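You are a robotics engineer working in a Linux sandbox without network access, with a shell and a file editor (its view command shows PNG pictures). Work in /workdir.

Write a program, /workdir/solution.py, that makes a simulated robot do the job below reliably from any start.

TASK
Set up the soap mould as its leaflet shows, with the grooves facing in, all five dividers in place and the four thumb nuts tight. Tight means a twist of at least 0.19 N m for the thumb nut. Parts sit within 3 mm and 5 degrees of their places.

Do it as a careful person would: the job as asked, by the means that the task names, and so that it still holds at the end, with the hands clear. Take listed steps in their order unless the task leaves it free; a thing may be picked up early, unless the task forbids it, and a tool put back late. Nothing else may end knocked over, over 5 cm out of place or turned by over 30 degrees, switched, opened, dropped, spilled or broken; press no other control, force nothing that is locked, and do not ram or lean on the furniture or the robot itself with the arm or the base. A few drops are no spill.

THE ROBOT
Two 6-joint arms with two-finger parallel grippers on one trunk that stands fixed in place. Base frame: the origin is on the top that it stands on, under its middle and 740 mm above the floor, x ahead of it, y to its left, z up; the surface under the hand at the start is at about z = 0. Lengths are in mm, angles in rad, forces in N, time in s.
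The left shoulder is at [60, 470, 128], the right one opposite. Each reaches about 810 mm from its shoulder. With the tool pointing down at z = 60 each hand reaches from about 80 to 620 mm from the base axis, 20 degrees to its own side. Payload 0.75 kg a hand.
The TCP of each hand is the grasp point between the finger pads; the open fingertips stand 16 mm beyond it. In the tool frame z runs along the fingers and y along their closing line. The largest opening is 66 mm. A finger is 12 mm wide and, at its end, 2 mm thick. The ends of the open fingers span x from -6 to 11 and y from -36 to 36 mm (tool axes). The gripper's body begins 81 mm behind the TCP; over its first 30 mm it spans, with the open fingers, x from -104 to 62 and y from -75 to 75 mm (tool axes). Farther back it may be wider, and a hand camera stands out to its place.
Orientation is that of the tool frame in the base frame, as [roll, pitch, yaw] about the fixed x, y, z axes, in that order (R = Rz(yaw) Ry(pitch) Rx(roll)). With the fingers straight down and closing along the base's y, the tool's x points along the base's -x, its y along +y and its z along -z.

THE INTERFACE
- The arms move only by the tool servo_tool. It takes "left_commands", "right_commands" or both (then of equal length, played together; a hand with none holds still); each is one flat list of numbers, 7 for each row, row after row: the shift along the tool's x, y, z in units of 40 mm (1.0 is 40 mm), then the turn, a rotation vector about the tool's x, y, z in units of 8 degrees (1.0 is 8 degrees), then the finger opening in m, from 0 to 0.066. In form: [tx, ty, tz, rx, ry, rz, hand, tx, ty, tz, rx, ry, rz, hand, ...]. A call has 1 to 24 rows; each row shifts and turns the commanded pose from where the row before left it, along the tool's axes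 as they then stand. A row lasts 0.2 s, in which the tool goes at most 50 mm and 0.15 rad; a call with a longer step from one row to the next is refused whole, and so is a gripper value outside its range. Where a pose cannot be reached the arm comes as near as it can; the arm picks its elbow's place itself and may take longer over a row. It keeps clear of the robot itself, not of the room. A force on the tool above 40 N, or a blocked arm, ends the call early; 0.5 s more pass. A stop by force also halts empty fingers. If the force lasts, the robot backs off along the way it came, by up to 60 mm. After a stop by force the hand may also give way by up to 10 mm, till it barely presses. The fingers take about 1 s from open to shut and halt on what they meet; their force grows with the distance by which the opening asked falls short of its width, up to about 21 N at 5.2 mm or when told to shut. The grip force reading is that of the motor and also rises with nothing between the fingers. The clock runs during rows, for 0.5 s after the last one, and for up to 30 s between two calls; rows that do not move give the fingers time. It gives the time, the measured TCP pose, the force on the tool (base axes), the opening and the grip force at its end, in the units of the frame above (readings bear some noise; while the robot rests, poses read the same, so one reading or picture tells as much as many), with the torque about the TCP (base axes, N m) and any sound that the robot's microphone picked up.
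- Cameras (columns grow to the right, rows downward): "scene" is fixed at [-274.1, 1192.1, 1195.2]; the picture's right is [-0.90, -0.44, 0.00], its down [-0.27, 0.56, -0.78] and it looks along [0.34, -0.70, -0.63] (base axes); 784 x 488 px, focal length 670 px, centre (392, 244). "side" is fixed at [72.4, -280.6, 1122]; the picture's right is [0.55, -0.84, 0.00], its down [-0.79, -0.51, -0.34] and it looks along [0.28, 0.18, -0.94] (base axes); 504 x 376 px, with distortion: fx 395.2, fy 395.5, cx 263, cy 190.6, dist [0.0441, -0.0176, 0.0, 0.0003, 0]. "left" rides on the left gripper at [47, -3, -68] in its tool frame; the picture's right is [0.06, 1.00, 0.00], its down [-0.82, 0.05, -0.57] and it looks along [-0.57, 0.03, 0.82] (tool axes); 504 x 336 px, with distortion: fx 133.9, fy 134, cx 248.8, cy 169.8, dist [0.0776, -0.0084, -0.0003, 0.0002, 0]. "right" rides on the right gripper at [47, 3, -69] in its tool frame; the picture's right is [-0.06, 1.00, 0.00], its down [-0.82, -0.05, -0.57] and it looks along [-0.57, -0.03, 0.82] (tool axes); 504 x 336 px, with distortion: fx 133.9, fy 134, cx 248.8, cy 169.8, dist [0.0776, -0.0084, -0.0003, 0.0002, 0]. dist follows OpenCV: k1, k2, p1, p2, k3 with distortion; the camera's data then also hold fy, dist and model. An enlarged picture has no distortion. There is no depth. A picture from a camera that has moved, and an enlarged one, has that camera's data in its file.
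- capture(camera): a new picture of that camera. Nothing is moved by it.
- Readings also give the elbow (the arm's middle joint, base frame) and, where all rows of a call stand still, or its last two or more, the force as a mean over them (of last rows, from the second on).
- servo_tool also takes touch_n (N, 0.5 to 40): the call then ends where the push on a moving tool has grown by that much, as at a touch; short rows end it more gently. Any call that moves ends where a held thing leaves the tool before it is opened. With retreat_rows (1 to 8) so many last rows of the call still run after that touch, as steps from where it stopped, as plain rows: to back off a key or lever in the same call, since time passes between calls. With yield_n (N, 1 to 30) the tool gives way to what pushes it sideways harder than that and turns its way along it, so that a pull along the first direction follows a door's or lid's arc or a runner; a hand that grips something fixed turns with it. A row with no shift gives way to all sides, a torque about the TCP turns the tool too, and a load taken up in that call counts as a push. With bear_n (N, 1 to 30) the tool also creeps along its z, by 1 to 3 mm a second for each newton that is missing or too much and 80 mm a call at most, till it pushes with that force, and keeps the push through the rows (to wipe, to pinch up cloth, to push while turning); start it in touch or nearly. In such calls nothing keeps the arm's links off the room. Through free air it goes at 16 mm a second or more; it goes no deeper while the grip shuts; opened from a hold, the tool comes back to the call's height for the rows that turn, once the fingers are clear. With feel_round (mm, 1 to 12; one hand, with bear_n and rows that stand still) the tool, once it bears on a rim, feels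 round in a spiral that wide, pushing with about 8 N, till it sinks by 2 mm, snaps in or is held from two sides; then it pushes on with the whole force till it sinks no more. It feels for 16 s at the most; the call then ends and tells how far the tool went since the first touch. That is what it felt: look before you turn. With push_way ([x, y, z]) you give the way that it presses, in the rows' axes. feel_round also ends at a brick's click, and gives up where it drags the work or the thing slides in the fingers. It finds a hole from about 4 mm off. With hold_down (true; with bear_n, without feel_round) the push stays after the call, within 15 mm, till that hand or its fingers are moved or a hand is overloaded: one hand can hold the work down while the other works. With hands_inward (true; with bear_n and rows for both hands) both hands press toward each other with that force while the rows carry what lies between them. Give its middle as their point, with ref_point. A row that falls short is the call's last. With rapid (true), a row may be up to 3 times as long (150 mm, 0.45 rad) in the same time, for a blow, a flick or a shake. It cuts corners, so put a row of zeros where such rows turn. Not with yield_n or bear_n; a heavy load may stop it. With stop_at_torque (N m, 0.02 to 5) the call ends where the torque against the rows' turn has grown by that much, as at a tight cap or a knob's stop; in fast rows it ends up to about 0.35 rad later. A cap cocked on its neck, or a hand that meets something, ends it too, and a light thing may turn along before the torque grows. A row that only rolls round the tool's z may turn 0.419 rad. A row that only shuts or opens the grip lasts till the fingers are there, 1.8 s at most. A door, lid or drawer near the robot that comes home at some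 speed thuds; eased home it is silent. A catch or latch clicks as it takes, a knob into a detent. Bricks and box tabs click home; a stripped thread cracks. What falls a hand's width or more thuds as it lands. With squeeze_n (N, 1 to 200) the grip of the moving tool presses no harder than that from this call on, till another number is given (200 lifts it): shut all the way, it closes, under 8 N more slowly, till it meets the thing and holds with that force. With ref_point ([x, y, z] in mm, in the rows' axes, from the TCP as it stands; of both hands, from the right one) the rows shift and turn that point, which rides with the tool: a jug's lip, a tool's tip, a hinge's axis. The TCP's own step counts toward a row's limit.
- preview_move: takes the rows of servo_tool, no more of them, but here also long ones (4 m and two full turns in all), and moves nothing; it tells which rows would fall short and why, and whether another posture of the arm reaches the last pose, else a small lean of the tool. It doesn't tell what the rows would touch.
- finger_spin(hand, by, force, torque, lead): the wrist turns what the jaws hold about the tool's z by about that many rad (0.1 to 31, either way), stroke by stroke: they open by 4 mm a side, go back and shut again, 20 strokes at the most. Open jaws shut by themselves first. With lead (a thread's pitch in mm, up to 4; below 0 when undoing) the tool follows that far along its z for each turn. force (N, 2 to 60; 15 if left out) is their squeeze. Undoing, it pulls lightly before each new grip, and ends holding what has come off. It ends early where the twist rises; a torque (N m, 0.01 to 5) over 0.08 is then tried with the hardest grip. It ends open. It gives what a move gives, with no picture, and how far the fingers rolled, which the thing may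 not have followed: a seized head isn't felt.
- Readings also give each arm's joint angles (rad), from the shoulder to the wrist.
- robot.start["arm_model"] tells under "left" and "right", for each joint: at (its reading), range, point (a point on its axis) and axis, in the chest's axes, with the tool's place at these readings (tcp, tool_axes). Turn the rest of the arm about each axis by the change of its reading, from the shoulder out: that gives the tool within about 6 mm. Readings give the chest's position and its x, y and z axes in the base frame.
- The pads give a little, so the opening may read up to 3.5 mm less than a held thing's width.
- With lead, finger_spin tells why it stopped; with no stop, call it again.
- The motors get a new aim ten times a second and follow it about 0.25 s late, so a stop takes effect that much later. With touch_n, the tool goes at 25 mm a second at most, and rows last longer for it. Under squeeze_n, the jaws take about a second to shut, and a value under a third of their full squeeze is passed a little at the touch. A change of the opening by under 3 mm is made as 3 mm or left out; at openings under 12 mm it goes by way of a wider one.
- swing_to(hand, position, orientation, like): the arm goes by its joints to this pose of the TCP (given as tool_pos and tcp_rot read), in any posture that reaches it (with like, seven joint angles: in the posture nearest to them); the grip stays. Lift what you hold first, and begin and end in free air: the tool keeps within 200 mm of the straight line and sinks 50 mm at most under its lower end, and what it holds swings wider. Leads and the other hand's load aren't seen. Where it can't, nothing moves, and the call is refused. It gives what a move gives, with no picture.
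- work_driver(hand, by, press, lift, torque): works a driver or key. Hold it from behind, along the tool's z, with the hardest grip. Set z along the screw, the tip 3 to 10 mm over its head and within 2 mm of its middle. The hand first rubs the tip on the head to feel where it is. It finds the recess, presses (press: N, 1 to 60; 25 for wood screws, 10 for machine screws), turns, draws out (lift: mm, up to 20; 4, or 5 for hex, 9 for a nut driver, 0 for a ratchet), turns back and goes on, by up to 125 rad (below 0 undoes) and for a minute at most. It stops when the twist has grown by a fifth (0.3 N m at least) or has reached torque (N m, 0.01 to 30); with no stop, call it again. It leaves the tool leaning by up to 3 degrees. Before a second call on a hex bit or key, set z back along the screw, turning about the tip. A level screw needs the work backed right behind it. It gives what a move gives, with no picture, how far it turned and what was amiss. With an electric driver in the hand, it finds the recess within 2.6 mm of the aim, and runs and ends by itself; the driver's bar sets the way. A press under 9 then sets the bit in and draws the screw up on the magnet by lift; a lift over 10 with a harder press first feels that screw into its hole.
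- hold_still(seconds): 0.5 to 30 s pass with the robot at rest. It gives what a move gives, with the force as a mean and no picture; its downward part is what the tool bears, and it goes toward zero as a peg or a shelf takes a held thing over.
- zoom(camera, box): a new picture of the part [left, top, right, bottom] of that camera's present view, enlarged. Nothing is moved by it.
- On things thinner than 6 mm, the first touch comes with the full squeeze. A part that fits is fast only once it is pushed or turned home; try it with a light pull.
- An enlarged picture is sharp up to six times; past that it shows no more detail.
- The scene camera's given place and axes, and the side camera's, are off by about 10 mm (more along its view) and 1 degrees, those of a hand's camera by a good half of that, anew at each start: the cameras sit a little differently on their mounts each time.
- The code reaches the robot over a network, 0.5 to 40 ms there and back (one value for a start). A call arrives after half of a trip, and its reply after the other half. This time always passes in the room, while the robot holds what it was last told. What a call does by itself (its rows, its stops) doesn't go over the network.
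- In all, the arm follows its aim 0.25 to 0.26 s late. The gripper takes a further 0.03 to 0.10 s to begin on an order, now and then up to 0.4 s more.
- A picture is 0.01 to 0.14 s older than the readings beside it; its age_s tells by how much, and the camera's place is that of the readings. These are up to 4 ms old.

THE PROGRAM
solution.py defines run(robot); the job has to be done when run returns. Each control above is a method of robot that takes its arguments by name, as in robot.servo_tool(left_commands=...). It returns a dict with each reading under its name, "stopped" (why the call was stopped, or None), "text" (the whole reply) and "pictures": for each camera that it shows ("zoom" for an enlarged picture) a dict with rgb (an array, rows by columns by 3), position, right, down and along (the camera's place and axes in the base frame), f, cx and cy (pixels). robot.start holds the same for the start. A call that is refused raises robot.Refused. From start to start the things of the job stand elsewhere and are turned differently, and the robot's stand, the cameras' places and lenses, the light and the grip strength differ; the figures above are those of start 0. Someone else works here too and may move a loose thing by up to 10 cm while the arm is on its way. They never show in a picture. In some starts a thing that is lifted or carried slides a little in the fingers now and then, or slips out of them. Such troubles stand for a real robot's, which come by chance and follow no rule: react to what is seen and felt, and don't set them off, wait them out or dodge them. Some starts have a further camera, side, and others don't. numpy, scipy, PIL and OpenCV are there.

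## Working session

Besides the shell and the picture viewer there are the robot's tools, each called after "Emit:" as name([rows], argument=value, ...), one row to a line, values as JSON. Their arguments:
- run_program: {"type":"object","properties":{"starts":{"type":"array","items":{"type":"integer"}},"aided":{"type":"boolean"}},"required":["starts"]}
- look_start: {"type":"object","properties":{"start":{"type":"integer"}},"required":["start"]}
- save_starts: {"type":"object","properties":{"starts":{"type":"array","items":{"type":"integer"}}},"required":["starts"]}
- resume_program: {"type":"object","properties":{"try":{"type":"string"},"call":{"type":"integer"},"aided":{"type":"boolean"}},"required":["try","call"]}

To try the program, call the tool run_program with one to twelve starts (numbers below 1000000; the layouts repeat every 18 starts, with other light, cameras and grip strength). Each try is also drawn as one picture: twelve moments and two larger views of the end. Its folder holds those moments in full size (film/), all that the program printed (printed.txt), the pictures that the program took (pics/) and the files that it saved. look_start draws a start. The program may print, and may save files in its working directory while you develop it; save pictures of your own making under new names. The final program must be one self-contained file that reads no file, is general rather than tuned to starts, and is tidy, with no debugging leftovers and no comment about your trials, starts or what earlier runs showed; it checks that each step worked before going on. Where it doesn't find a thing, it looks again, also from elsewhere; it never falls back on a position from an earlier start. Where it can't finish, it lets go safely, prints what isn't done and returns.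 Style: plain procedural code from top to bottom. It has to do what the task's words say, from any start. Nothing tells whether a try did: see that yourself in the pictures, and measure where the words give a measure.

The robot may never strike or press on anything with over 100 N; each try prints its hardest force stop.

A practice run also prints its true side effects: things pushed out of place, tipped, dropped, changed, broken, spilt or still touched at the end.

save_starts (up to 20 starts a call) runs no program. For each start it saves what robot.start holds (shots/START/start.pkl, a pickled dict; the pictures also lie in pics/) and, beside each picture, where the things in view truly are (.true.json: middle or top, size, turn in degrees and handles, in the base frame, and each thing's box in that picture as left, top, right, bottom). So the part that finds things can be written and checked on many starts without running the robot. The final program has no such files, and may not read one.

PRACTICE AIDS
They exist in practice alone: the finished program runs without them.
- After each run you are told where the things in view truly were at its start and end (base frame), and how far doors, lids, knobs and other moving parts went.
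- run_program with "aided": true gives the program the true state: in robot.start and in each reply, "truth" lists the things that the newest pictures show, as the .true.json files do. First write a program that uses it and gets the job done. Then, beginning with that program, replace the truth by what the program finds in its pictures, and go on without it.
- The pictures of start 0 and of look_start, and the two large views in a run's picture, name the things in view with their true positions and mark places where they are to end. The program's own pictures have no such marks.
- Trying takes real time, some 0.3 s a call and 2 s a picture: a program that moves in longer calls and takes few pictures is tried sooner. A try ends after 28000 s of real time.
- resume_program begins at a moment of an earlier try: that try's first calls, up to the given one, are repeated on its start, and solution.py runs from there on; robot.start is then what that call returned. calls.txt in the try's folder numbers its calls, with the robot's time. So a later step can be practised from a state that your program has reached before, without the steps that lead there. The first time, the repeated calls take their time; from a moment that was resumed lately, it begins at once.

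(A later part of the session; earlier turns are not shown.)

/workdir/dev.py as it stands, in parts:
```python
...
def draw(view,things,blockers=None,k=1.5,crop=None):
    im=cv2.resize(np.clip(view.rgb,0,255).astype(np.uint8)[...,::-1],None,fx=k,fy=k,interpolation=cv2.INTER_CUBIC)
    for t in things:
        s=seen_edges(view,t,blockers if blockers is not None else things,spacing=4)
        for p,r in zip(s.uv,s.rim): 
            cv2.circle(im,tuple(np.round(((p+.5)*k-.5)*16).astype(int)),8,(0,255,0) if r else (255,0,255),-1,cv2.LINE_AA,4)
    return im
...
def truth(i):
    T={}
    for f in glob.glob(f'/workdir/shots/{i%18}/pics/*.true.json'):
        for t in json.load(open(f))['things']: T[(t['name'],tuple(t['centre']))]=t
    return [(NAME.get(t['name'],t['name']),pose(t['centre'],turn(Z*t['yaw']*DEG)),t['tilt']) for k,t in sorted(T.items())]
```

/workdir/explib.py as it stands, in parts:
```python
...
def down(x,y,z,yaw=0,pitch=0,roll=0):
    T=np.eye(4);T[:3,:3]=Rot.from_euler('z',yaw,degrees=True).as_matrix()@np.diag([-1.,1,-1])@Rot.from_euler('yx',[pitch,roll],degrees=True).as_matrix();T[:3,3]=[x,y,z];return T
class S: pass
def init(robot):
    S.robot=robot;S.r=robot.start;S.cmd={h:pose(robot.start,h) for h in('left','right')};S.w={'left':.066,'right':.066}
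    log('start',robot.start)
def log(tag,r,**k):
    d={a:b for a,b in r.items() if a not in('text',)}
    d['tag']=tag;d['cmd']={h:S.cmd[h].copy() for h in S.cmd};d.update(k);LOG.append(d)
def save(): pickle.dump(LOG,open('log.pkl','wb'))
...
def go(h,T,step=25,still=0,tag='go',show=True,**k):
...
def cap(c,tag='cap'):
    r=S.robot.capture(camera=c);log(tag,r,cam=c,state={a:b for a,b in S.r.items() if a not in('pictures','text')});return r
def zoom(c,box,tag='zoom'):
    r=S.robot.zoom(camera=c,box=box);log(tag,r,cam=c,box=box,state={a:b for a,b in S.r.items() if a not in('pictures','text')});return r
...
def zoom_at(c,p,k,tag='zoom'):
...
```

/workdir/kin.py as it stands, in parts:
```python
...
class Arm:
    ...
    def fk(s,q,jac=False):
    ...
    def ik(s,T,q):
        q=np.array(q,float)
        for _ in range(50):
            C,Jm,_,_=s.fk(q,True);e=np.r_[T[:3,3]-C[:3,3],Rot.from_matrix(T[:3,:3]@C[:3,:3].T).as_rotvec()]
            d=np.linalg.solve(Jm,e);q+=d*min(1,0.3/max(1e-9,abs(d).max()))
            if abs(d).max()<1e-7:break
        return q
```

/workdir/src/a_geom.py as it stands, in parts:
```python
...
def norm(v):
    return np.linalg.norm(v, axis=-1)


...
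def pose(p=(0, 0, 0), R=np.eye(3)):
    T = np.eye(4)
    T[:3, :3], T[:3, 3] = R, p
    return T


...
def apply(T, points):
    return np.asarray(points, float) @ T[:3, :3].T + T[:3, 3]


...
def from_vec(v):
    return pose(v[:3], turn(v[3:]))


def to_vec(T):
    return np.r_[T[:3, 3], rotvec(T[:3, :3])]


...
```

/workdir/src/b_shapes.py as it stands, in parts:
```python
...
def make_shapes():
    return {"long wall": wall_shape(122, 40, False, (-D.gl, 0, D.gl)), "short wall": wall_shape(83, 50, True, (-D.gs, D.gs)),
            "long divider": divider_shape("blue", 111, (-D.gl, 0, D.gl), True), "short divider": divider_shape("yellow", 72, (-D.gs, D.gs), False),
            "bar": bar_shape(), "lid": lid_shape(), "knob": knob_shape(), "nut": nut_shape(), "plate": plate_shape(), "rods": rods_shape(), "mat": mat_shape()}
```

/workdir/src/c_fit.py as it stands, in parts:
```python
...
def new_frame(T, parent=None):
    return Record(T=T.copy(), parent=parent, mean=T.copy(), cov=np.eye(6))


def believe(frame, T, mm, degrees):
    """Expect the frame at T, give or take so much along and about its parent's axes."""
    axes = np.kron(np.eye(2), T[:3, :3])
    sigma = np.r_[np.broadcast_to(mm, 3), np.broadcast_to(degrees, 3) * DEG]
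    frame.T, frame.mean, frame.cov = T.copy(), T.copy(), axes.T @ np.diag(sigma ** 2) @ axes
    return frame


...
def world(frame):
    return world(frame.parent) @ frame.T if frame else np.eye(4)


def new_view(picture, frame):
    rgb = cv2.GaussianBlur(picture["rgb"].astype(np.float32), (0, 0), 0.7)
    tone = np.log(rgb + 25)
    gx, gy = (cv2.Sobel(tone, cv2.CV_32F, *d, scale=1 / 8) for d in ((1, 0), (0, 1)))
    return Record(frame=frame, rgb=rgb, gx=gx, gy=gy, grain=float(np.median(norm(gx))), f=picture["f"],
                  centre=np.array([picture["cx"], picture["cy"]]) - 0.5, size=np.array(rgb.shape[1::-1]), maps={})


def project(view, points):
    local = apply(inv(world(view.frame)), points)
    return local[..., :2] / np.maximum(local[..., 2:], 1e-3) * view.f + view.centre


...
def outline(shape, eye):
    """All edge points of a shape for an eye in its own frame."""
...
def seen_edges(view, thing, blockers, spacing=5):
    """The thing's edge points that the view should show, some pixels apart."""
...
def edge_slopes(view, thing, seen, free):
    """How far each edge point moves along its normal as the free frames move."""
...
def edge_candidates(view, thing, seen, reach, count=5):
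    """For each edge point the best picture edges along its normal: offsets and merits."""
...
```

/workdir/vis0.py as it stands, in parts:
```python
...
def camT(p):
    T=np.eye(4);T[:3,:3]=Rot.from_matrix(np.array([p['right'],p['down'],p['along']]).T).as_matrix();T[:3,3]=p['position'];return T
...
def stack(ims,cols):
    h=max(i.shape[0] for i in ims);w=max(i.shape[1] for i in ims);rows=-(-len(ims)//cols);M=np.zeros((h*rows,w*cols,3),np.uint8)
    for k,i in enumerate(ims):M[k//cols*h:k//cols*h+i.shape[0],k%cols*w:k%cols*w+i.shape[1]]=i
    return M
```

View /workdir/v/a.png

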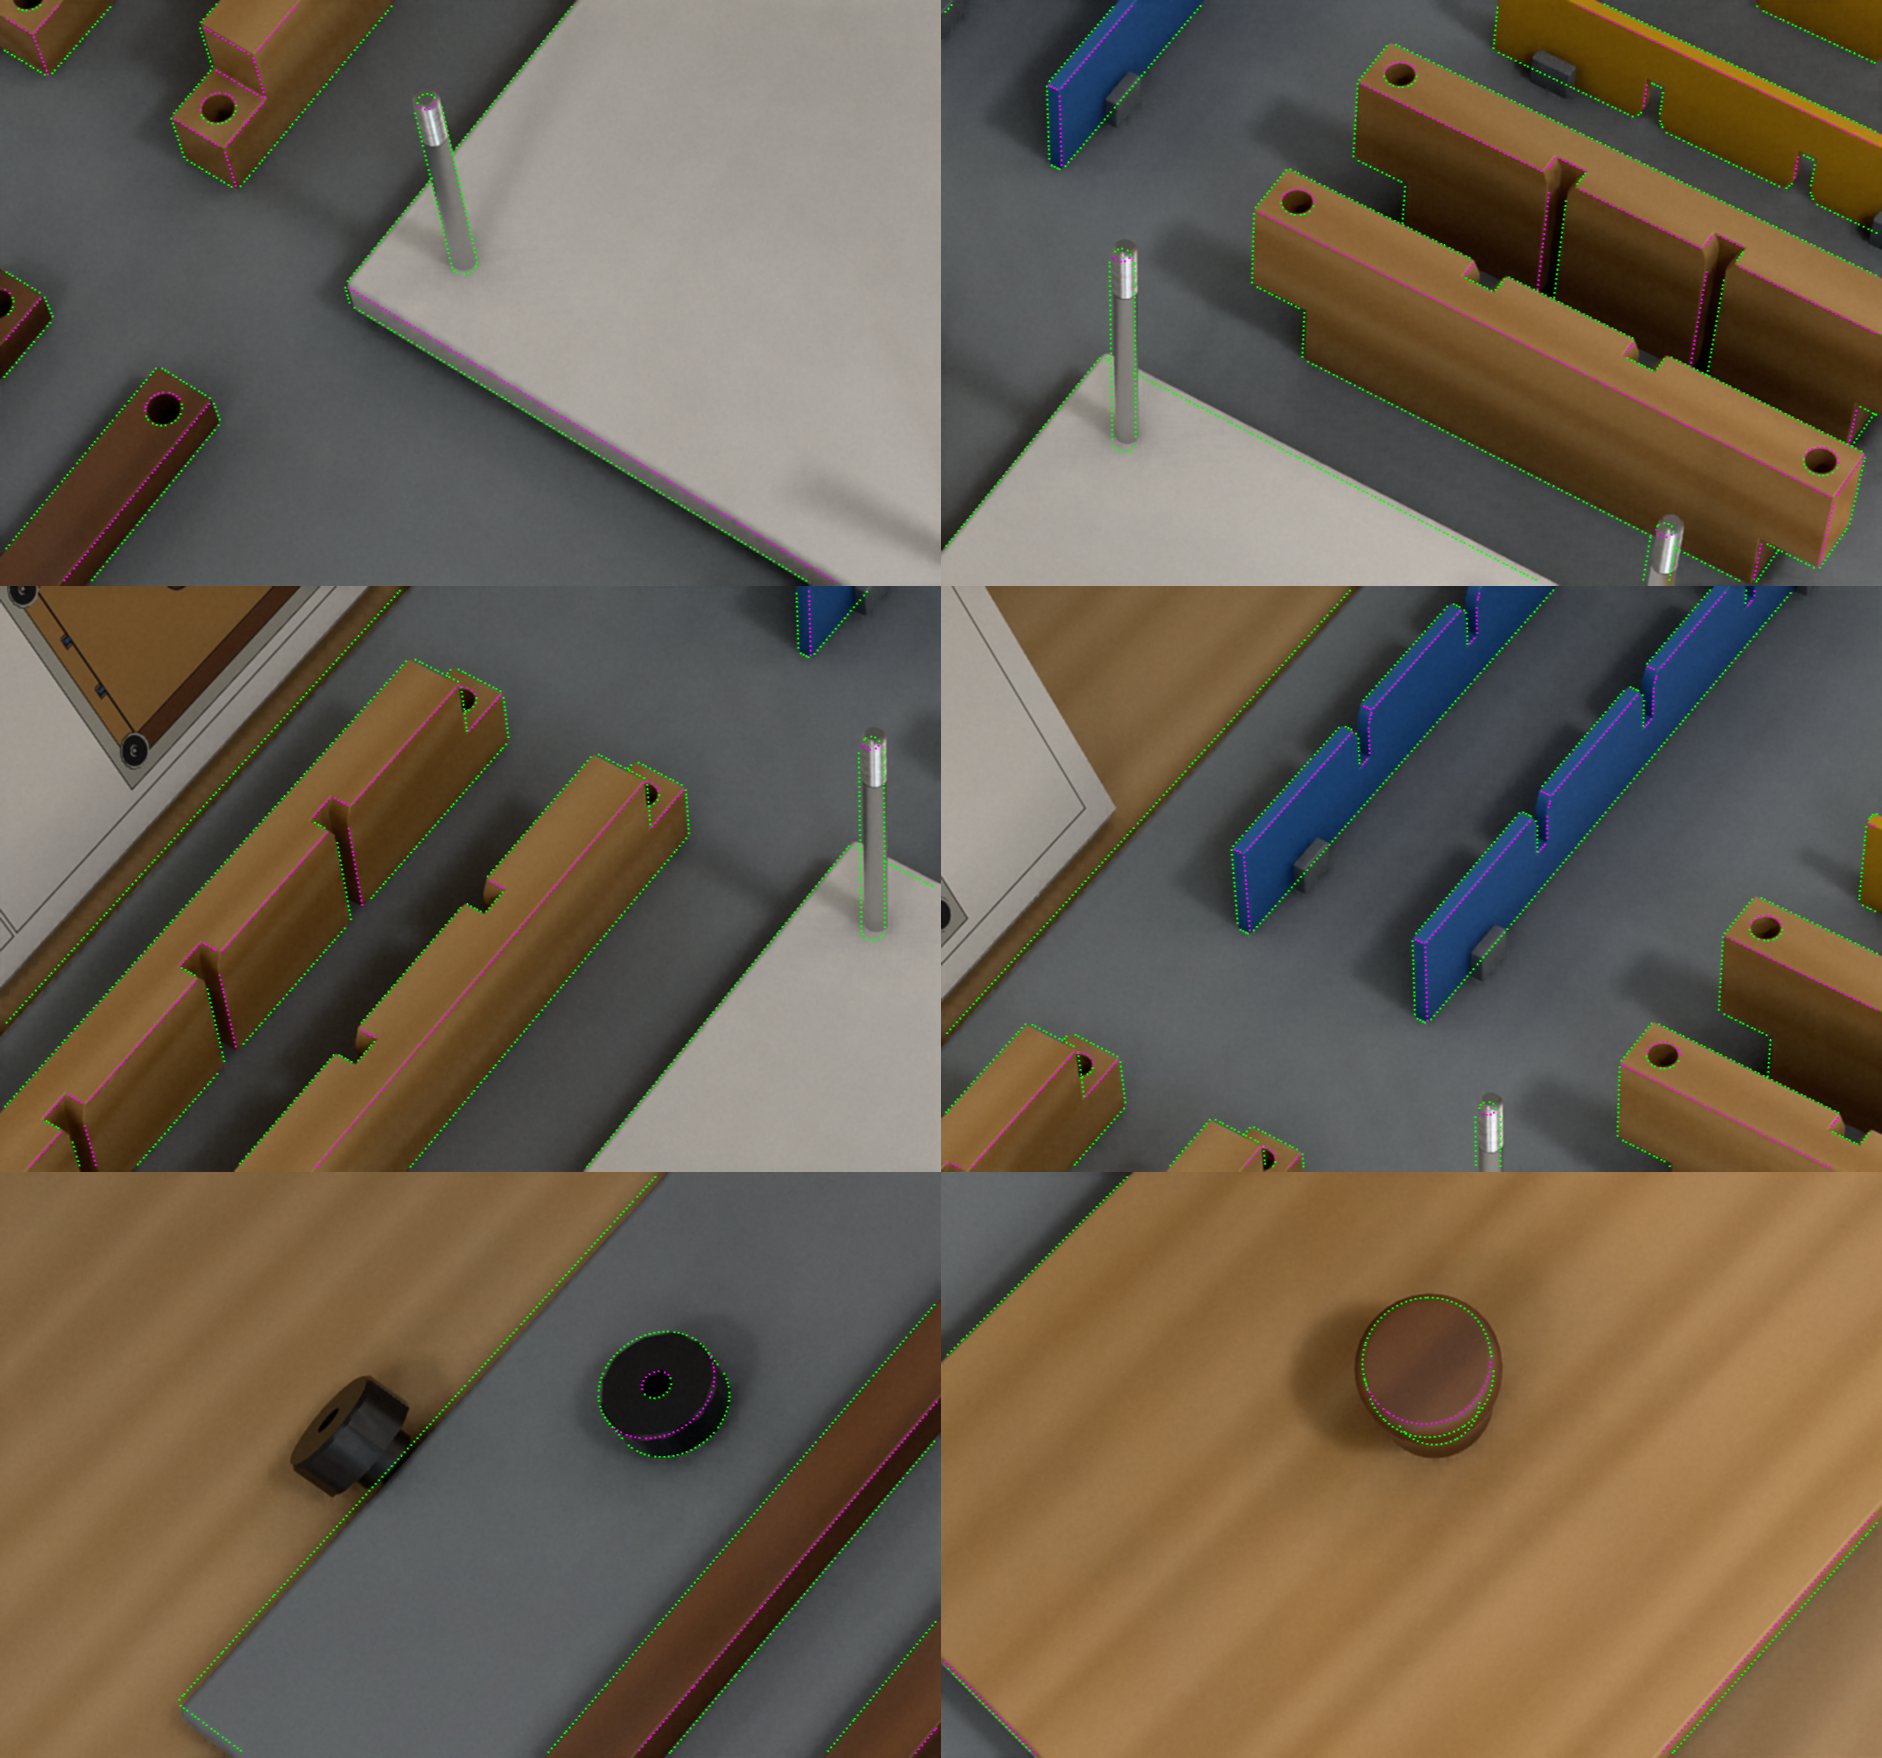

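```bash
cd /workdir; cat > e3.py <<'E'
import time
def run(robot):
    init(robot)
    t=time.time()
    tr=robot.start['truth']
    y0=[x['centre'][1] for x in tr if x['name']=='long divider'][0]+300
    go('left',down(250,560,300));go('right',down(250,-560,300))
    cap('scene');cap('side')
    zoom_at('scene',(315,y0,30),2.5);zoom_at('side',(315,y0,30),3)
    P=[(315+a,y0+b,50) for a in(-75,75) for b in(-114,114)]+[x['centre'] for x in tr if x['name']in('mould lid','thumb nut') or x['tilt']]+[(310,y0-342,20),(490,y0-240,20),(490,y0-360,20)]
    for p in P: zoom_at('scene',p,6)
    zoom_at('side',[x['centre'] for x in tr if x['name']=='mould lid'][0],5)
    rng=np.random.default_rng(int(abs(robot.start['left_tool_pos'][0])))
    for h in('left','right'):
        s=1 if h=='left' else -1
        A=Arm(robot.start,h);q=np.array(S.r[h+'_joint angles'])[J]
        go(h,down(315,s*150+y0*.5,200))
        for w in (0.066,0.04,0.02,0.0):
            S.w[h]=w;go(h,S.cmd[h],still=6);zoom(h,[0,0,504,336],'finger');zoom(h,[126,84,378,252],'finger')
        S.w[h]=0.066;go(h,S.cmd[h],still=6)
        n=0;yaw0=0
        while n<26:
            yaw=np.clip(yaw0+rng.uniform(-70,70),-120,120)
            T=down(rng.uniform(200,500),y0+s*rng.uniform(-60,380),rng.uniform(130,220),yaw,rng.uniform(-25,25),rng.uniform(-12,12))
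            wr=T[:3,3]-200*T[:3,2]-[60,470*s,128]
            if not 300<np.linalg.norm(wr)<590: continue
            a=np.arctan2(wr[1],wr[0])*-s if h=='left' else np.arctan2(wr[1],wr[0])
            q=A.ik(T,np.array(S.r[h+'_joint angles'])[J])
            if abs(q[5])>2.8 or abs(q[4])>2.1 or q[1]>1.15 or np.abs(A.fk(q)-T).max()>.01: continue
            go(h,T,step=40,show=False,tag='cal');yaw0=yaw;n+=1
            zoom(h,[0,0,504,336],'cal');zoom(h,[126,0,378,168],'cal2')
        go(h,down(300,s*400,300),step=40);go(h,down(250,s*560,300),step=40)
    print(time.time()-t)
    save()
E
cat kin.py explib.py e3.py > solution.py
```

```text
(no output)
```

Emit:
run_program(starts=[0,10,11], aided=true)

```text
start 0: the program ran to its end; ended at 153 s after 208 calls; force stops 0; side effects: none; picture: runs/005_start0/film.png
truly, at the start (base frame, mm): long mould wall middle [460.0, -105.0, 30.0], turned -90.0 degrees; short mould wall middle [226.0, -274.0, 35.0], turned -174.0 degrees; long divider middle [460.0, -405.0, 26.0], turned -90.0 degrees; clamp bar middle [441.0, 156.0, 16.0], turned -87.0 degrees; long mould wall middle [518.0, -105.0, 30.0], turned 90.0 degrees; short mould wall middle [236.0, -576.0, 8.0], turned -175.0 degrees; long divider middle [518.0, -405.0, 26.0], turned -90.0 degrees; clamp bar middle [379.0, 307.0, 16.0], turned 89.0 degrees; short divider middle [310.0, -395.0, 26.0], turned 0.0 degrees; short divider middle [310.0, -447.0, 26.0], turned 0.0 degrees; short divider middle [310.0, -499.0, 26.0], turned 0.0 degrees; mould lid middle [260.0, 225.0, 32.0], turned 88.0 degrees; thumb nut middle [519.0, 295.0, 18.0], turned 31.0 degrees; thumb nut middle [308.0, 71.0, 18.0], turned -155.0 degrees; thumb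 nut middle [233.0, 78.0, 18.0], turned -133.0 degrees; thumb nut middle [518.0, 54.0, 18.0], turned 85.0 degrees
truly, at the end (base frame, mm): long mould wall middle [460.0, -105.0, 30.0], turned -90.0 degrees; short mould wall middle [226.0, -274.0, 35.0], turned -174.0 degrees; long divider middle [460.0, -405.0, 26.0], turned -90.0 degrees; clamp bar middle [441.0, 156.0, 16.0], turned -87.0 degrees; long mould wall middle [518.0, -105.0, 30.0], turned 90.0 degrees; short mould wall middle [236.0, -576.0, 8.0], turned -175.0 degrees; long divider middle [518.0, -405.0, 26.0], turned -90.0 degrees; clamp bar middle [379.0, 307.0, 16.0], turned 89.0 degrees; short divider middle [310.0, -395.0, 26.0], turned 0.0 degrees; short divider middle [310.0, -447.0, 26.0], turned 0.0 degrees; short divider middle [310.0, -499.0, 26.0], turned 0.0 degrees; mould lid middle [260.0, 225.0, 32.0], turned 88.0 degrees; thumb nut middle [519.0, 295.0, 18.0], turned 31.0 degrees; thumb nut middle [308.0, 71.0, 18.0], turned -155.0 degrees; thumb nut middle [233.0, 78.0, 18.0], turned -133.0 degrees; thumb nut middle [518.0, 54.0, 18.0], turned 85.0 degrees
go left t 4.8 cmd [250. 560. 300.] err [-2.3 -0.7 -5.6] [-1.41 -0.    0.32] F [-4.7, -2.8, -5.6] w 66.0
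go right t 8.1 cmd [ 250. -560.  300.] err [-2.6  0.7 -5.4] [ 1.12  0.51 -0.33] F [-3.8, 3.8, -6.0] w 66.0
go left t 13.1 cmd [315.   97.5 200. ] err [-2.   3.5  1.9] [-0.21 -0.11 -0.02] F [-5.4, 9.4, -4.2] w 66.0
go left t 15.0 cmd [315.   97.5 200. ] err [-1.4  2.4  1.7] [-0.21 -0.11  0.09] F [-6.2, 9.7, -3.5] w 66.0
go left t 17.3 cmd [315.   97.5 200. ] err [-1.3  2.2  1.7] [0.03 0.11 0.09] F [-4.6, 9.3, -3.4] w 40.0
go left t 19.9 cmd [315.   97.5 200. ] err [-1.   1.5  1.8] [-0.21 -0.    0.09] F [-0.8, 2.1, -0.2] w 20.0
go left t 22.3 cmd [315.   97.5 200. ] err [-0.9  0.7  1.5] [-0.44 -0.    0.09] F [1.1, 0.0, 1.6] w 0.0
go left t 25.0 cmd [315.   97.5 200. ] err [-1.1  1.8  1.7] [0.02 0.   0.09] F [-4.1, 5.5, -3.3] w 66.0
go left t 79.5 cmd [300. 400. 300.] err [-0.9  0.7 -5.5] [-0.21  0.4   0.32] F [0.9, -1.0, -4.2] w 66.0
go left t 81.0 cmd [250. 560. 300.] err [-2.   1.4 -2.7] [-1.29 -0.4   0.2 ] F [1.0, 0.0, 1.9] w 66.0
go right t 84.7 cmd [ 315.  -202.5  200. ] err [-1.4 -3.4 -0.1] [-0.26  0.4  -0.03] F [-5.3, -6.4, -4.6] w 66.0
go right t 86.7 cmd [ 315.  -202.5  200. ] err [-0.7 -2.9  0.3] [-0.21  0.4  -0.03] F [-5.3, -5.9, -2.9] w 66.0
go right t 88.8 cmd [ 315.  -202.5  200. ] err [ 0.  -2.   0.4] [ 0.03  0.17 -0.02] F [-1.0, -1.5, -0.4] w 40.0
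go right t 91.2 cmd [ 315.  -202.5  200. ] err [ 0.  -1.9  0.5] [ 0.03  0.17 -0.02] F [-3.3, -3.2, -2.5] w 20.0
go right t 93.5 cmd [ 315.  -202.5  200. ] err [-0.1 -1.9  0.6] [ 0.03  0.17 -0.02] F [-2.6, -2.7, -1.9] w 0.0
go right t 96.3 cmd [ 315.  -202.5  200. ] err [-0.2 -1.7  0.8] [ 0.03  0.29 -0.02] F [-3.1, -3.4, -1.8] w 66.0
go right t 151.3 cmd [ 300. -400.  300.] err [1.9 0.4 0. ] [0.72 0.35 0.38] F [5.5, 2.4, 3.8] w 66.0
go right t 152.8 cmd [ 250. -560.  300.] err [ 1.4 -0.4  1.5] [ 1.01 -0.23 -0.43] F [2.0, -0.6, 3.2] w 66.0
148.3640239238739

start 10: the program ran to its end; ended at 151 s after 207 calls; force stops 0; side effects: none; picture: runs/005_start10/film.png
truly, at the start (base frame, mm): long mould wall middle [460.0, -5.0, 30.0], turned -90.0 degrees; short mould wall middle [303.0, -183.0, 35.0], turned -180.0 degrees; long divider middle [460.0, -305.0, 26.0], turned -90.0 degrees; clamp bar middle [425.0, 290.0, 16.0], turned -90.0 degrees; long mould wall middle [518.0, -5.0, 30.0], turned 90.0 degrees; short mould wall middle [303.0, -233.0, 35.0], turned 0.0 degrees; long divider middle [518.0, -305.0, 26.0], turned -90.0 degrees; clamp bar middle [475.0, 290.0, 16.0], turned -90.0 degrees; short divider middle [310.0, -295.0, 26.0], turned 0.0 degrees; short divider middle [310.0, -347.0, 26.0], turned 0.0 degrees; short divider middle [310.0, -399.0, 26.0], turned 0.0 degrees; mould lid middle [254.0, 266.0, 32.0], turned 28.0 degrees; thumb nut middle [459.0, 452.0, 13.0], turned 2.0 degrees; thumb nut middle [545.0, 379.0, 18.0], turned -141.0 degrees; thumb nut middle [564.0, 258.0, 18.0], turned 78.0 degrees; thumb nut middle [543.0, 189.0, 18.0], turned 116.0 degrees
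truly, at the end (base frame, mm): long mould wall middle [460.0, -5.0, 30.0], turned -90.0 degrees; short mould wall middle [303.0, -183.0, 35.0], turned -180.0 degrees; long divider middle [460.0, -305.0, 26.0], turned -90.0 degrees; clamp bar middle [425.0, 290.0, 16.0], turned -90.0 degrees; long mould wall middle [518.0, -5.0, 30.0], turned 90.0 degrees; short mould wall middle [303.0, -233.0, 35.0], turned 0.0 degrees; long divider middle [518.0, -305.0, 26.0], turned -90.0 degrees; clamp bar middle [475.0, 290.0, 16.0], turned -90.0 degrees; short divider middle [310.0, -295.0, 26.0], turned 0.0 degrees; short divider middle [310.0, -347.0, 26.0], turned 0.0 degrees; short divider middle [310.0, -399.0, 26.0], turned 0.0 degrees; mould lid middle [254.0, 266.0, 32.0], turned 28.0 degrees; thumb nut middle [459.0, 452.0, 13.0], turned 2.0 degrees; thumb nut middle [545.0, 379.0, 18.0], turned -141.0 degrees; thumb nut middle [564.0, 258.0, 18.0], turned 78.0 degrees; thumb nut middle [543.0, 189.0, 18.0], turned 116.0 degrees
go left t 3.6 cmd [250. 560. 300.] err [-3.7 -0.6 -6.7] [-1.18  0.51  0.33] F [-4.4, -3.7, -6.6] w 66.0
go right t 8.1 cmd [ 250. -560.  300.] err [-2.6 -0.3 -6.8] [ 1.52  0.23 -0.09] F [-4.1, 4.6, -5.8] w 66.0
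go left t 12.6 cmd [315.  147.5 200. ] err [-1.8  2.7 -1.7] [ 0.21  0.29 -0.09] F [-6.2, 9.8, -4.6] w 66.0
go left t 14.5 cmd [315.  147.5 200. ] err [-1.3  2.2 -1.4] [ 0.21  0.29 -0.09] F [-6.3, 8.4, -3.8] w 66.0
go left t 16.9 cmd [315.  147.5 200. ] err [-1.2  1.7 -1.4] [ 0.09  0.17 -0.09] F [-4.9, 7.3, -3.3] w 39.9
go left t 19.2 cmd [315.  147.5 200. ] err [-1.   1.4 -1.2] [ 0.09  0.17 -0.09] F [-5.2, 6.3, -2.9] w 20.1
go left t 21.4 cmd [315.  147.5 200. ] err [-0.6  1.1 -0.9] [-0.03  0.11 -0.09] F [-2.2, 3.2, -2.2] w 0.0
go left t 24.1 cmd [315.  147.5 200. ] err [-0.7  1.1 -0.9] [ 0.09  0.29 -0.09] F [-5.3, 7.2, -2.5] w 65.7
go left t 78.1 cmd [300. 400. 300.] err [-4.1  1.3 -4.3] [-0.49  0.29 -0.61] F [-5.7, 0.9, -6.1] w 65.7
go left t 79.7 cmd [250. 560. 300.] err [-1.1  1.7 -2.8] [-1.01 -0.4   0.37] F [1.5, 0.0, 2.6] w 65.7
go right t 83.6 cmd [ 315.  -152.5  200. ] err [-0.8 -2.1  0.7] [0.32 0.23 0.21] F [-6.1, -7.9, -3.8] w 66.0
go right t 85.5 cmd [ 315.  -152.5  200. ] err [-0.2 -1.3  0.5] [0.32 0.11 0.09] F [-4.4, -7.4, -2.5] w 66.0
go right t 87.8 cmd [ 315.  -152.5  200. ] err [ 0.2 -1.1  0.6] [ 0.32 -0.11  0.09] F [-4.9, -6.0, -2.6] w 39.9
go right t 90.0 cmd [ 315.  -152.5  200. ] err [ 0.1 -0.6  0.8] [0.38 0.   0.09] F [-3.7, -5.7, -2.1] w 20.1
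go right t 92.2 cmd [ 315.  -152.5  200. ] err [ 0.2 -1.   0.7] [0.09 0.   0.21] F [-4.4, -8.3, -3.1] w 0.0
go right t 94.9 cmd [ 315.  -152.5  200. ] err [0.8 0.1 0.5] [ 0.32 -0.29  0.21] F [-1.4, -3.9, -0.5] w 65.7
go right t 149.9 cmd [ 300. -400.  300.] err [ 1.1  0.3 -7.5] [0.37 0.52 1.12] F [0.9, -0.2, -4.8] w 65.7
go right t 151.5 cmd [ 250. -560.  300.] err [ 1.6 -1.3 -2.8] [ 1.41 -0.29  0.09] F [-0.3, 0.9, -0.3] w 65.7
143.5359296798706

start 11: the program ran to its end; ended at 148 s after 207 calls; force stops 0; side effects: none; picture: runs/005_start11/film.png
truly, at the start (base frame, mm): long mould wall middle [460.0, 45.0, 30.0], turned -90.0 degrees; short mould wall middle [303.0, -133.0, 35.0], turned 180.0 degrees; long divider middle [460.0, -255.0, 26.0], turned -90.0 degrees; clamp bar middle [425.0, 340.0, 16.0], turned -90.0 degrees; long mould wall middle [518.0, 45.0, 30.0], turned 90.0 degrees; short mould wall middle [351.0, -188.0, 35.0], turned 6.0 degrees; long divider middle [518.0, -255.0, 26.0], turned -90.0 degrees; clamp bar middle [475.0, 340.0, 16.0], turned -90.0 degrees; short divider middle [310.0, -245.0, 26.0], turned 0.0 degrees; short divider middle [310.0, -297.0, 26.0], turned 0.0 degrees; short divider middle [310.0, -349.0, 26.0], turned 0.0 degrees; mould lid middle [276.0, 371.0, 32.0], turned -18.0 degrees; thumb nut middle [576.0, 322.0, 10.0], turned 179.0 degrees; thumb nut middle [530.0, 370.0, 18.0], turned -90.0 degrees; thumb nut middle [551.0, 460.0, 18.0], turned -151.0 degrees; thumb nut middle [530.0, 250.0, 18.0], turned -90.0 degrees
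truly, at the end (base frame, mm): long mould wall middle [460.0, 45.0, 30.0], turned -90.0 degrees; short mould wall middle [303.0, -133.0, 35.0], turned 180.0 degrees; long divider middle [460.0, -255.0, 26.0], turned -90.0 degrees; clamp bar middle [425.0, 340.0, 16.0], turned -90.0 degrees; long mould wall middle [518.0, 45.0, 30.0], turned 90.0 degrees; short mould wall middle [351.0, -188.0, 35.0], turned 6.0 degrees; long divider middle [518.0, -255.0, 26.0], turned -90.0 degrees; clamp bar middle [475.0, 340.0, 16.0], turned -90.0 degrees; short divider middle [310.0, -245.0, 26.0], turned 0.0 degrees; short divider middle [310.0, -297.0, 26.0], turned 0.0 degrees; short divider middle [310.0, -349.0, 26.0], turned 0.0 degrees; mould lid middle [276.0, 371.0, 32.0], turned -18.0 degrees; thumb nut middle [576.0, 322.0, 10.0], turned 179.0 degrees; thumb nut middle [530.0, 370.0, 18.0], turned -90.0 degrees; thumb nut middle [551.0, 460.0, 18.0], turned -151.0 degrees; thumb nut middle [530.0, 250.0, 18.0], turned -90.0 degrees
go left t 3.4 cmd [250. 560. 300.] err [-1.7 -0.9 -5.8] [-1.18  0.68  0.27] F [0.0, -0.6, -4.8] w 66.0
go right t 8.1 cmd [ 250. -560.  300.] err [-0.6 18.7 -5.8] [3.3  0.29 1.97] F [-10.3, 29.6, -11.2] w 66.0
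go left t 12.6 cmd [315.  172.5 200. ] err [-1.2  2.9  0.1] [0.32 0.17 0.09] F [-6.2, 7.6, -2.7] w 66.0
go left t 14.6 cmd [315.  172.5 200. ] err [-0.7  2.3  0.3] [0.32 0.12 0.21] F [-5.0, 7.3, -3.1] w 66.0
go left t 16.9 cmd [315.  172.5 200. ] err [0.  1.4 0.7] [ 0.09 -0.11  0.21] F [-1.6, 2.1, 0.1] w 39.9
go left t 19.3 cmd [315.  172.5 200. ] err [-0.1  1.4  0.8] [ 0.09 -0.11  0.21] F [-3.6, 4.2, -2.5] w 20.1
go left t 21.7 cmd [315.  172.5 200. ] err [-0.1  1.3  0.9] [ 0.09 -0.11  0.09] F [-3.1, 4.9, -1.9] w 0.0
go left t 24.9 cmd [315.  172.5 200. ] err [-0.6  2.   0.8] [0.26 0.11 0.09] F [-2.8, 3.6, -1.4] w 66.0
go left t 76.8 cmd [300. 400. 300.] err [-0.7  1.6 -4.2] [-0.26  0.63 -0.38] F [0.3, 2.0, -4.9] w 66.0
go left t 78.3 cmd [250. 560. 300.] err [-0.8 -0.1 -0.6] [-0.78 -0.4   0.09] F [2.2, 0.4, 3.6] w 66.0
go right t 82.5 cmd [ 315.  -127.5  200. ] err [-1.3 -4.3 -0.8] [-0.03 -0.    0.21] F [-6.5, -9.6, -5.1] w 66.0
go right t 84.4 cmd [ 315.  -127.5  200. ] err [-0.8 -4.1 -0.4] [-0.03 -0.11  0.21] F [-5.5, -8.8, -4.5] w 66.0
go right t 86.8 cmd [ 315.  -127.5  200. ] err [-1.1 -3.2 -0.3] [0.21 0.   0.21] F [-2.9, -2.8, -0.2] w 39.9
go right t 89.0 cmd [ 315.  -127.5  200. ] err [-0.6 -3.7 -0.5] [-0.09 -0.11  0.21] F [-5.1, -9.3, -3.9] w 20.1
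go right t 91.2 cmd [ 315.  -127.5  200. ] err [-0.8 -2.9 -0.4] [0.09 0.   0.21] F [-3.0, -2.6, -1.1] w 0.0
go right t 94.0 cmd [ 315.  -127.5  200. ] err [-0.9 -3.4 -0.2] [-0.03  0.11  0.21] F [-6.0, -8.6, -4.1] w 66.0
go right t 146.9 cmd [ 300. -400.  300.] err [-2.  -1.7 -6.2] [ 0.44  0.57 -0.32] F [-1.0, -0.1, -6.2] w 66.0
go right t 148.5 cmd [ 250. -560.  300.] err [ 3.5 18.7 -0.2] [ 3.06 -1.34  3.62] F [2.8, 28.1, 4.2] w 66.0
146.83482670783997
```

```bash
ls /workdir/runs
```

```text
002_start1
003_start1
004_start1
005_start0
005_start10
005_start11
```

```bash
cd /workdir; python3 - <<'E'
from dev import *
L=pickle.load(open('runs/005_start11/log.pkl','rb'))
ims=[d['pictures'][d['cam']]['rgb'][...,::-1] for d in L if d['tag']=='cap']
F=[cv2.resize(d['pictures']['zoom']['rgb'][...,::-1],None,fx=1.5,fy=1.5) for d in L if d['tag']=='finger']
g=lambda i:(255*(i/255.)**.55).astype(np.uint8)
cv2.imwrite('v/a.png',stack(ims+[g(F[i]) for i in (0,1,2,4,6,7)],2))
E
```

```text
(no output)
```

View /workdir/v/a.png

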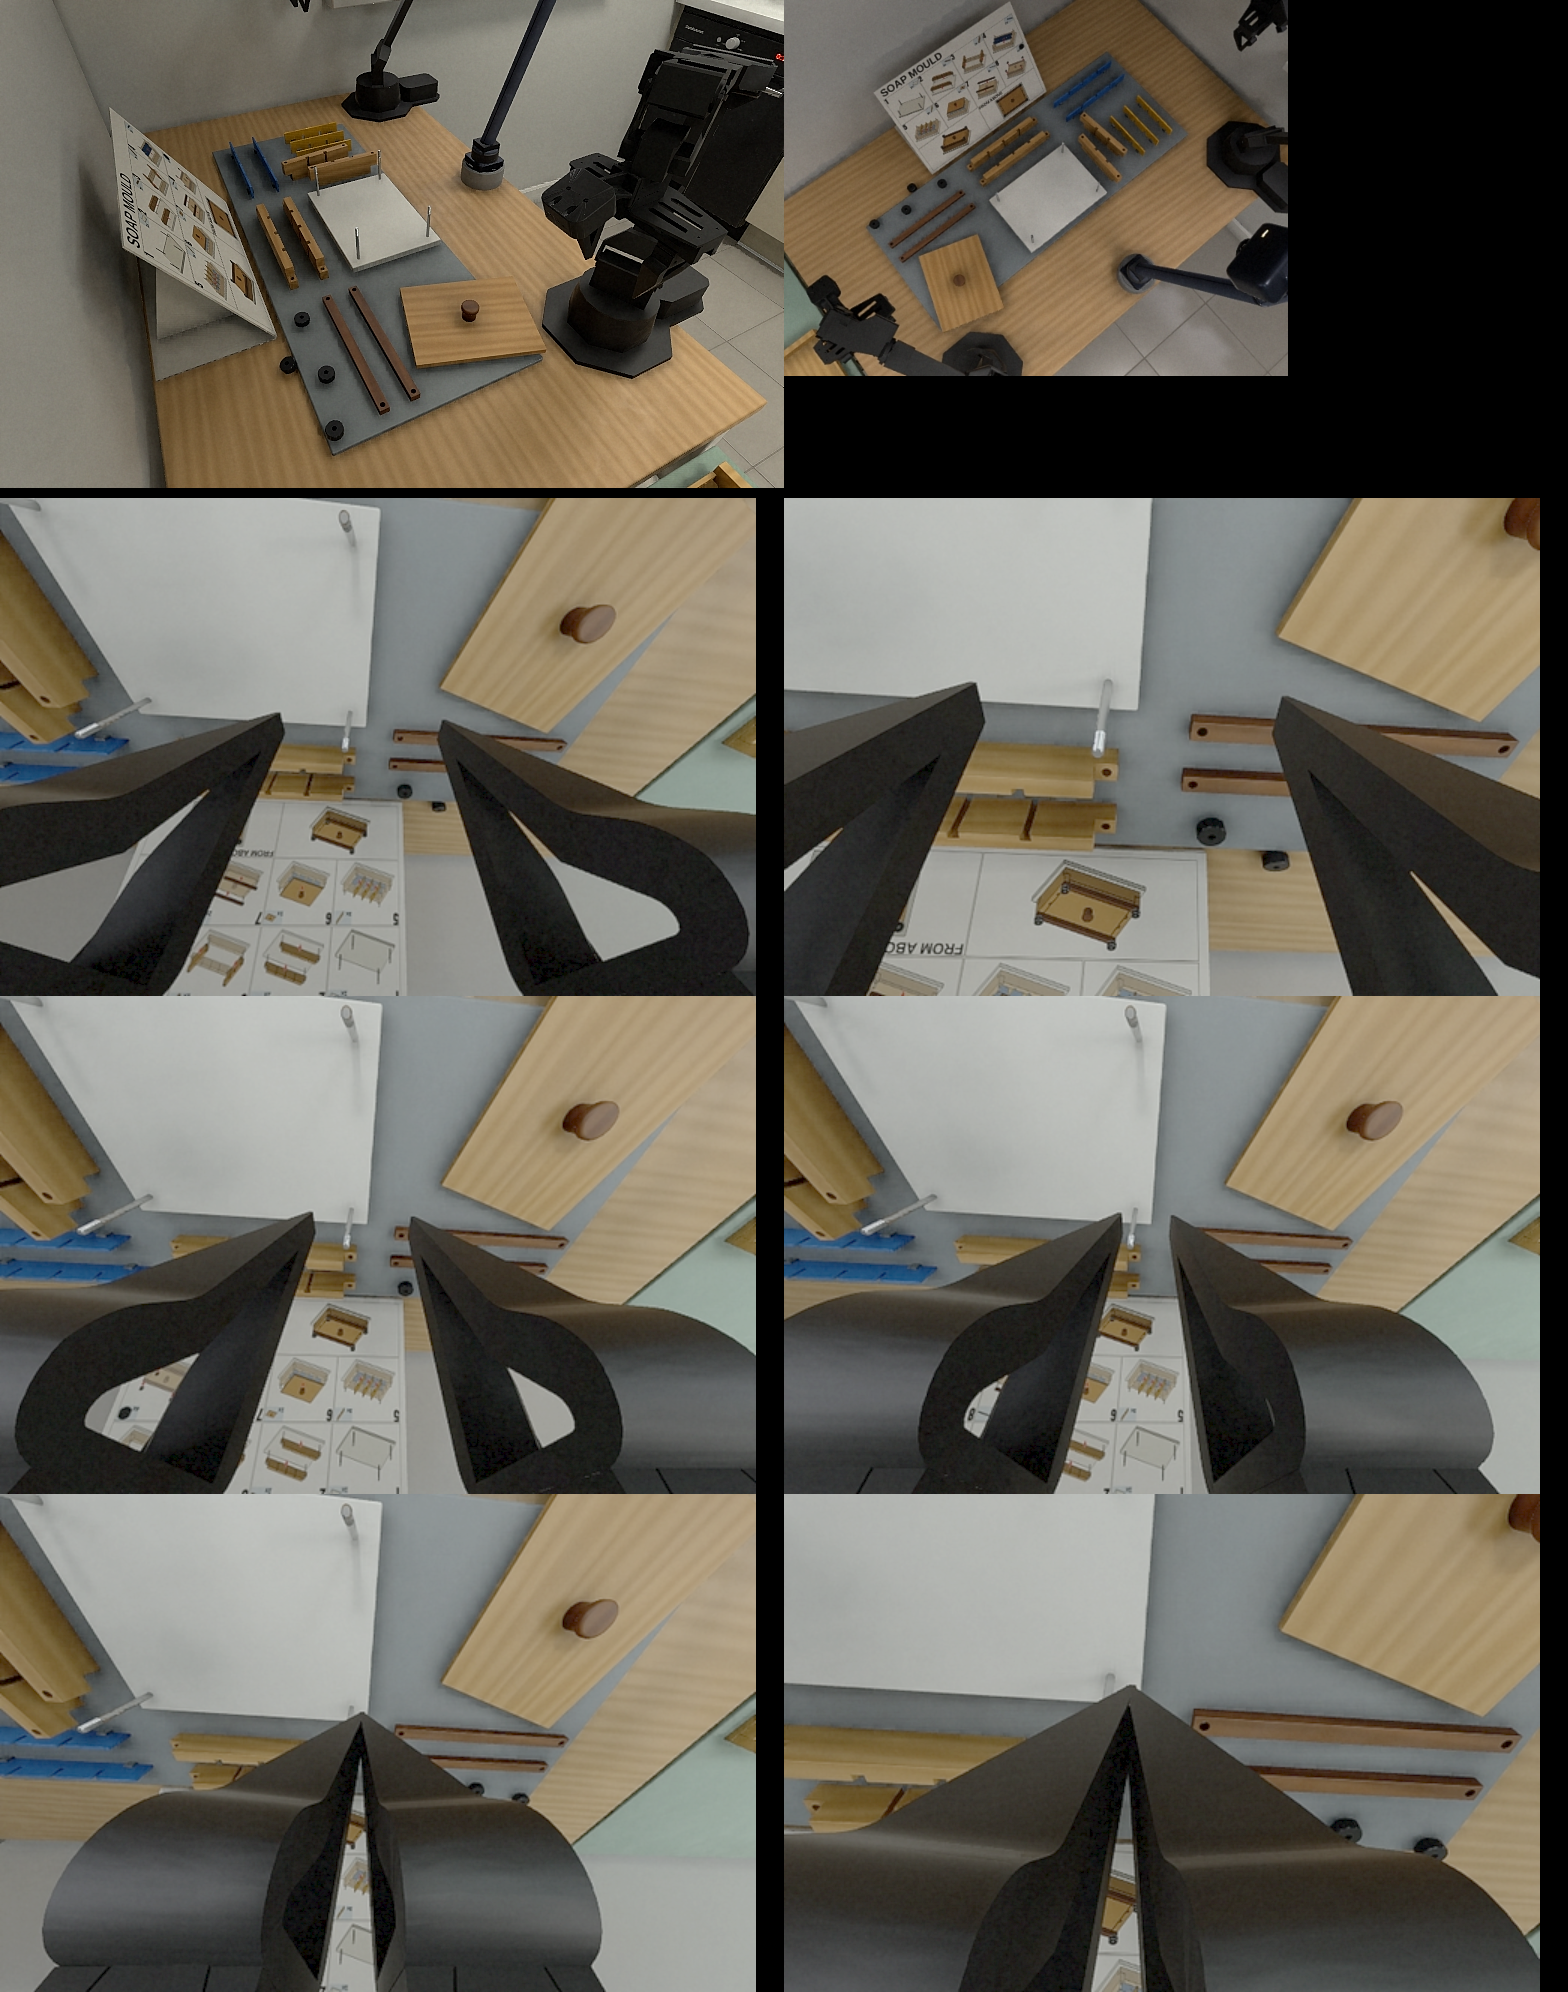

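```bash
cd /workdir
cat > m2.py <<'E'
from dev import *
rng=np.random.default_rng(0)
D.plate_y=135;D.mat_y=440;D.knob=14.5;D.neck=10;D.rod_top=97
for k in vars(D): setattr(D,k,getattr(D,k)+rng.uniform(.002,.01))
SH=make_shapes()
def th(k,fr): return Record(kind=k,shape=SH[k],frame=fr)
S=[]
for run,i in [('004_start1',1),('005_start0',0),('005_start10',10),('005_start11',11)]:
    L=pickle.load(open(f'runs/{run}/log.pkl','rb'));tr=truth(i)
    y0=[T[1,3] for k,T,t in tr if k=='long divider'][0]+300
    base=believe(new_frame(np.eye(4)),pose((315,y0,0)),(3,3,.01),.01)
    mat=believe(new_frame(np.eye(4)),pose((385,y0,0)),(3,3,.01),.01)
    things=[th('plate',base),th('rods',base),th('mat',mat)];free=[base,mat]
    for k,T,tilt in tr:
        if tilt: continue
        fr=believe(new_frame(T),T,(.3,.3,.01),(.01,.01,.3));things.append(th(k,fr))
        if k=='lid':things.append(th('knob',fr));fr.T[2,3]=fr.mean[2,3]=31.5
        if k in('lid','nut') or abs(T[0,1]*T[0,0])>1e-3 or i==0:free.append(fr)
    V=[]
    for c in('scene','side'):
        fr=believe(new_frame(np.eye(4)),camT(L[0]['pictures'][c]),12,1)
        v0=[new_view(d['pictures'][c],fr) for d in L if d['tag']=='cap' and d['cam']==c and c=='scene']
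        v=[new_view(d['pictures']['zoom'],fr) for d in L if d['tag']=='zoom' and d['cam']==c]
        fit(v0 or v[:1],things,[fr],things,tries=100);fit(v0 or v[:1],things,[fr],things)
        believe(fr,fr.T,3,.15);V+=v0+v;free.append(fr)
    fit(V,things,free,things,tries=3)
    print(i,base.T[:3,3],mat.T[:3,3],[(t.kind,t.shown,round(t.match,2)) for t in things[:6]])
    S.append((V,things,free))
keys=list(vars(D))
for it in range(6):
    SH=make_shapes();alt=[]
    for k in keys:
        setattr(D,k,getattr(D,k)+1e-4);alt.append(make_shapes());setattr(D,k,getattr(D,k)-1e-4)
    HH=np.eye(len(keys))*.2;gg=np.zeros(len(keys))
    for V,things,free in S:
        for t in things:t.shape=SH[t.kind]
        nf=6*len(free);H=np.zeros((nf+len(keys),)*2);g=np.zeros(len(H))
        for k,fr in enumerate(free):
            I=np.linalg.inv(fr.cov);H[6*k:6*k+6,6*k:6*k+6]=I;g[6*k:6*k+6]=-I@to_vec(inv(fr.mean)@fr.T)
        for v in V:
            for t in things:
                s=seen_edges(v,t,things,3)
                if len(s.uv)<3:continue
                Jf=edge_slopes(v,t,s,free);W=world(t.frame);eye=apply(inv(W),world(v.frame)[:3,3])
                Jd=np.zeros((len(s.uv),len(keys)))
                for j,a in enumerate(alt):
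                    e=outline(a[t.kind],eye)
                    if len(e)==len(outline(t.shape,eye)): Jd[:,j]=((project(v,apply(W,e[s.index,0]))-s.uv)*s.normal).sum(1)/1e-4
                px=v.f/norm(s.points-world(v.frame)[:3,3]);sig=np.hypot(.7,px*[1,.8,.5,.4,.3,.25][it])
                off,mer=edge_candidates(v,t,s,3*sig+2)
                like=mer*np.exp(-.5*(off/sig[:,None])**2);sh=like/(like.sum(1,keepdims=True)+.1)
                Jm=np.hstack([Jf,Jd]);H+=Jm.T@(Jm*(sh.sum(1)*.1)[:,None]);g+=Jm.T@((sh*off).sum(1)*.1)
        A=np.linalg.solve(H[:nf,:nf],np.c_[H[:nf,nf:],g[:nf]]);HH+=H[nf:,nf:]-H[nf:,:nf]@A[:,:-1];gg+=g[nf:]-H[nf:,:nf]@A[:,-1]
        free[0].A=A
    d=np.linalg.solve(HH,gg)
    for V,things,free in S:
        A=free[0].A;x=A[:,-1]-A[:,:-1]@d
        for k,fr in enumerate(free):fr.T=fr.T@from_vec(x[6*k:6*k+6])
    for k,x in zip(keys,d):setattr(D,k,getattr(D,k)+x)
sd=np.sqrt(np.diag(np.linalg.inv(HH)))
print(', '.join(f'{k}={getattr(D,k):.2f}({s:.2f})' for k,s in zip(keys,sd)))
for V,things,free in S:print(free[0].T[:3,3],free[1].T[:3,3])
pickle.dump([(free[-2].T,free[-1].T) for V,things,free in S],open('v/cams.pkl','wb'))
SH=make_shapes()
for V,things,free in S:
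    for t in things:t.shape=SH[t.kind]
V,things,free=S[3];ims=[draw(v,things,k=1.1) for v in V[2:3]+V[5:8]]
V,things,free=S[2];ims+=[draw(v,things,k=1.1) for v in V[3:4]+V[6:8]]
V,things,free=S[1];ims+=[draw(v,things,k=1.1) for v in V[6:7]]
cv2.imwrite('v/a.png',stack(ims,2))
E
time python3 m2.py
```

```text
1 [315.35  -7.82   0.  ] [385.12  -3.26   0.  ] [('plate', 2205, 0.27), ('rods', 867, 0.15), ('mat', 2345, 0.21), ('bar', 766, 0.33), ('bar', 905, 0.33), ('long divider', 1032, 0.3)]
0 [ 316.03 -111.48    0.  ] [ 386.22 -103.48   -0.  ] [('plate', 2545, 0.21), ('rods', 1201, 0.2), ('mat', 2703, 0.11), ('bar', 751, 0.31), ('bar', 1062, 0.12), ('long divider', 1033, 0.27)]
10 [310.62  -2.19   0.  ] [386.03  -6.49  -0.  ] [('plate', 1661, 0.26), ('rods', 610, 0.15), ('mat', 2429, 0.23), ('bar', 1216, 0.29), ('bar', 1262, 0.32), ('long divider', 747, 0.32)]
11 [310.07  37.91   0.  ] [385.64  46.29  -0.01] [('plate', 1887, 0.21), ('rods', 967, 0.15), ('mat', 2522, 0.23), ('bar', 516, 0.31), ('bar', 1013, 0.27), ('long divider', 1095, 0.29)]
lap=16.61(0.04), ear=20.21(0.06), mouth=4.40(0.05), depth=5.99(0.06), groove=2.60(0.04), flare=6.01(2.24), hole=3.69(0.03), slot_mouth=4.57(0.09), slot=2.60(0.05), slot_flare=5.23(0.44), slot_end=-1.00(0.13), lid0=-14.84(0.13), lid1=-6.02(0.10), plug_x=100.00(2.24), plug_y=62.01(2.24), neck=11.71(0.08), knob0=13.42(0.22), knob=14.18(0.05), nut=12.21(0.03), nut0=-4.12(0.15), boss=9.22(0.13), nut_hole=3.22(0.07), plate_x=95.13(0.03), plate_y=134.39(0.03), plate_z=22.48(0.07), rod=2.81(0.02), rod_top=99.02(0.14), rod_tip=2.09(0.09), mat_x=179.68(0.03), mat_y=439.66(0.07), gl=54.01(0.06), gs=23.00(0.03)
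[314.16  -6.81   0.  ] [384.96  -3.4    0.  ]
[ 314.81 -109.14    0.  ] [ 386.36 -103.44    0.  ]
[311.67  -3.29   0.  ] [385.85  -6.68   0.  ]
[311.17  40.63   0.  ] [385.52  46.19  -0.  ]
real	1m7.083s
user	1m57.183s
sys	0m2.847s
```

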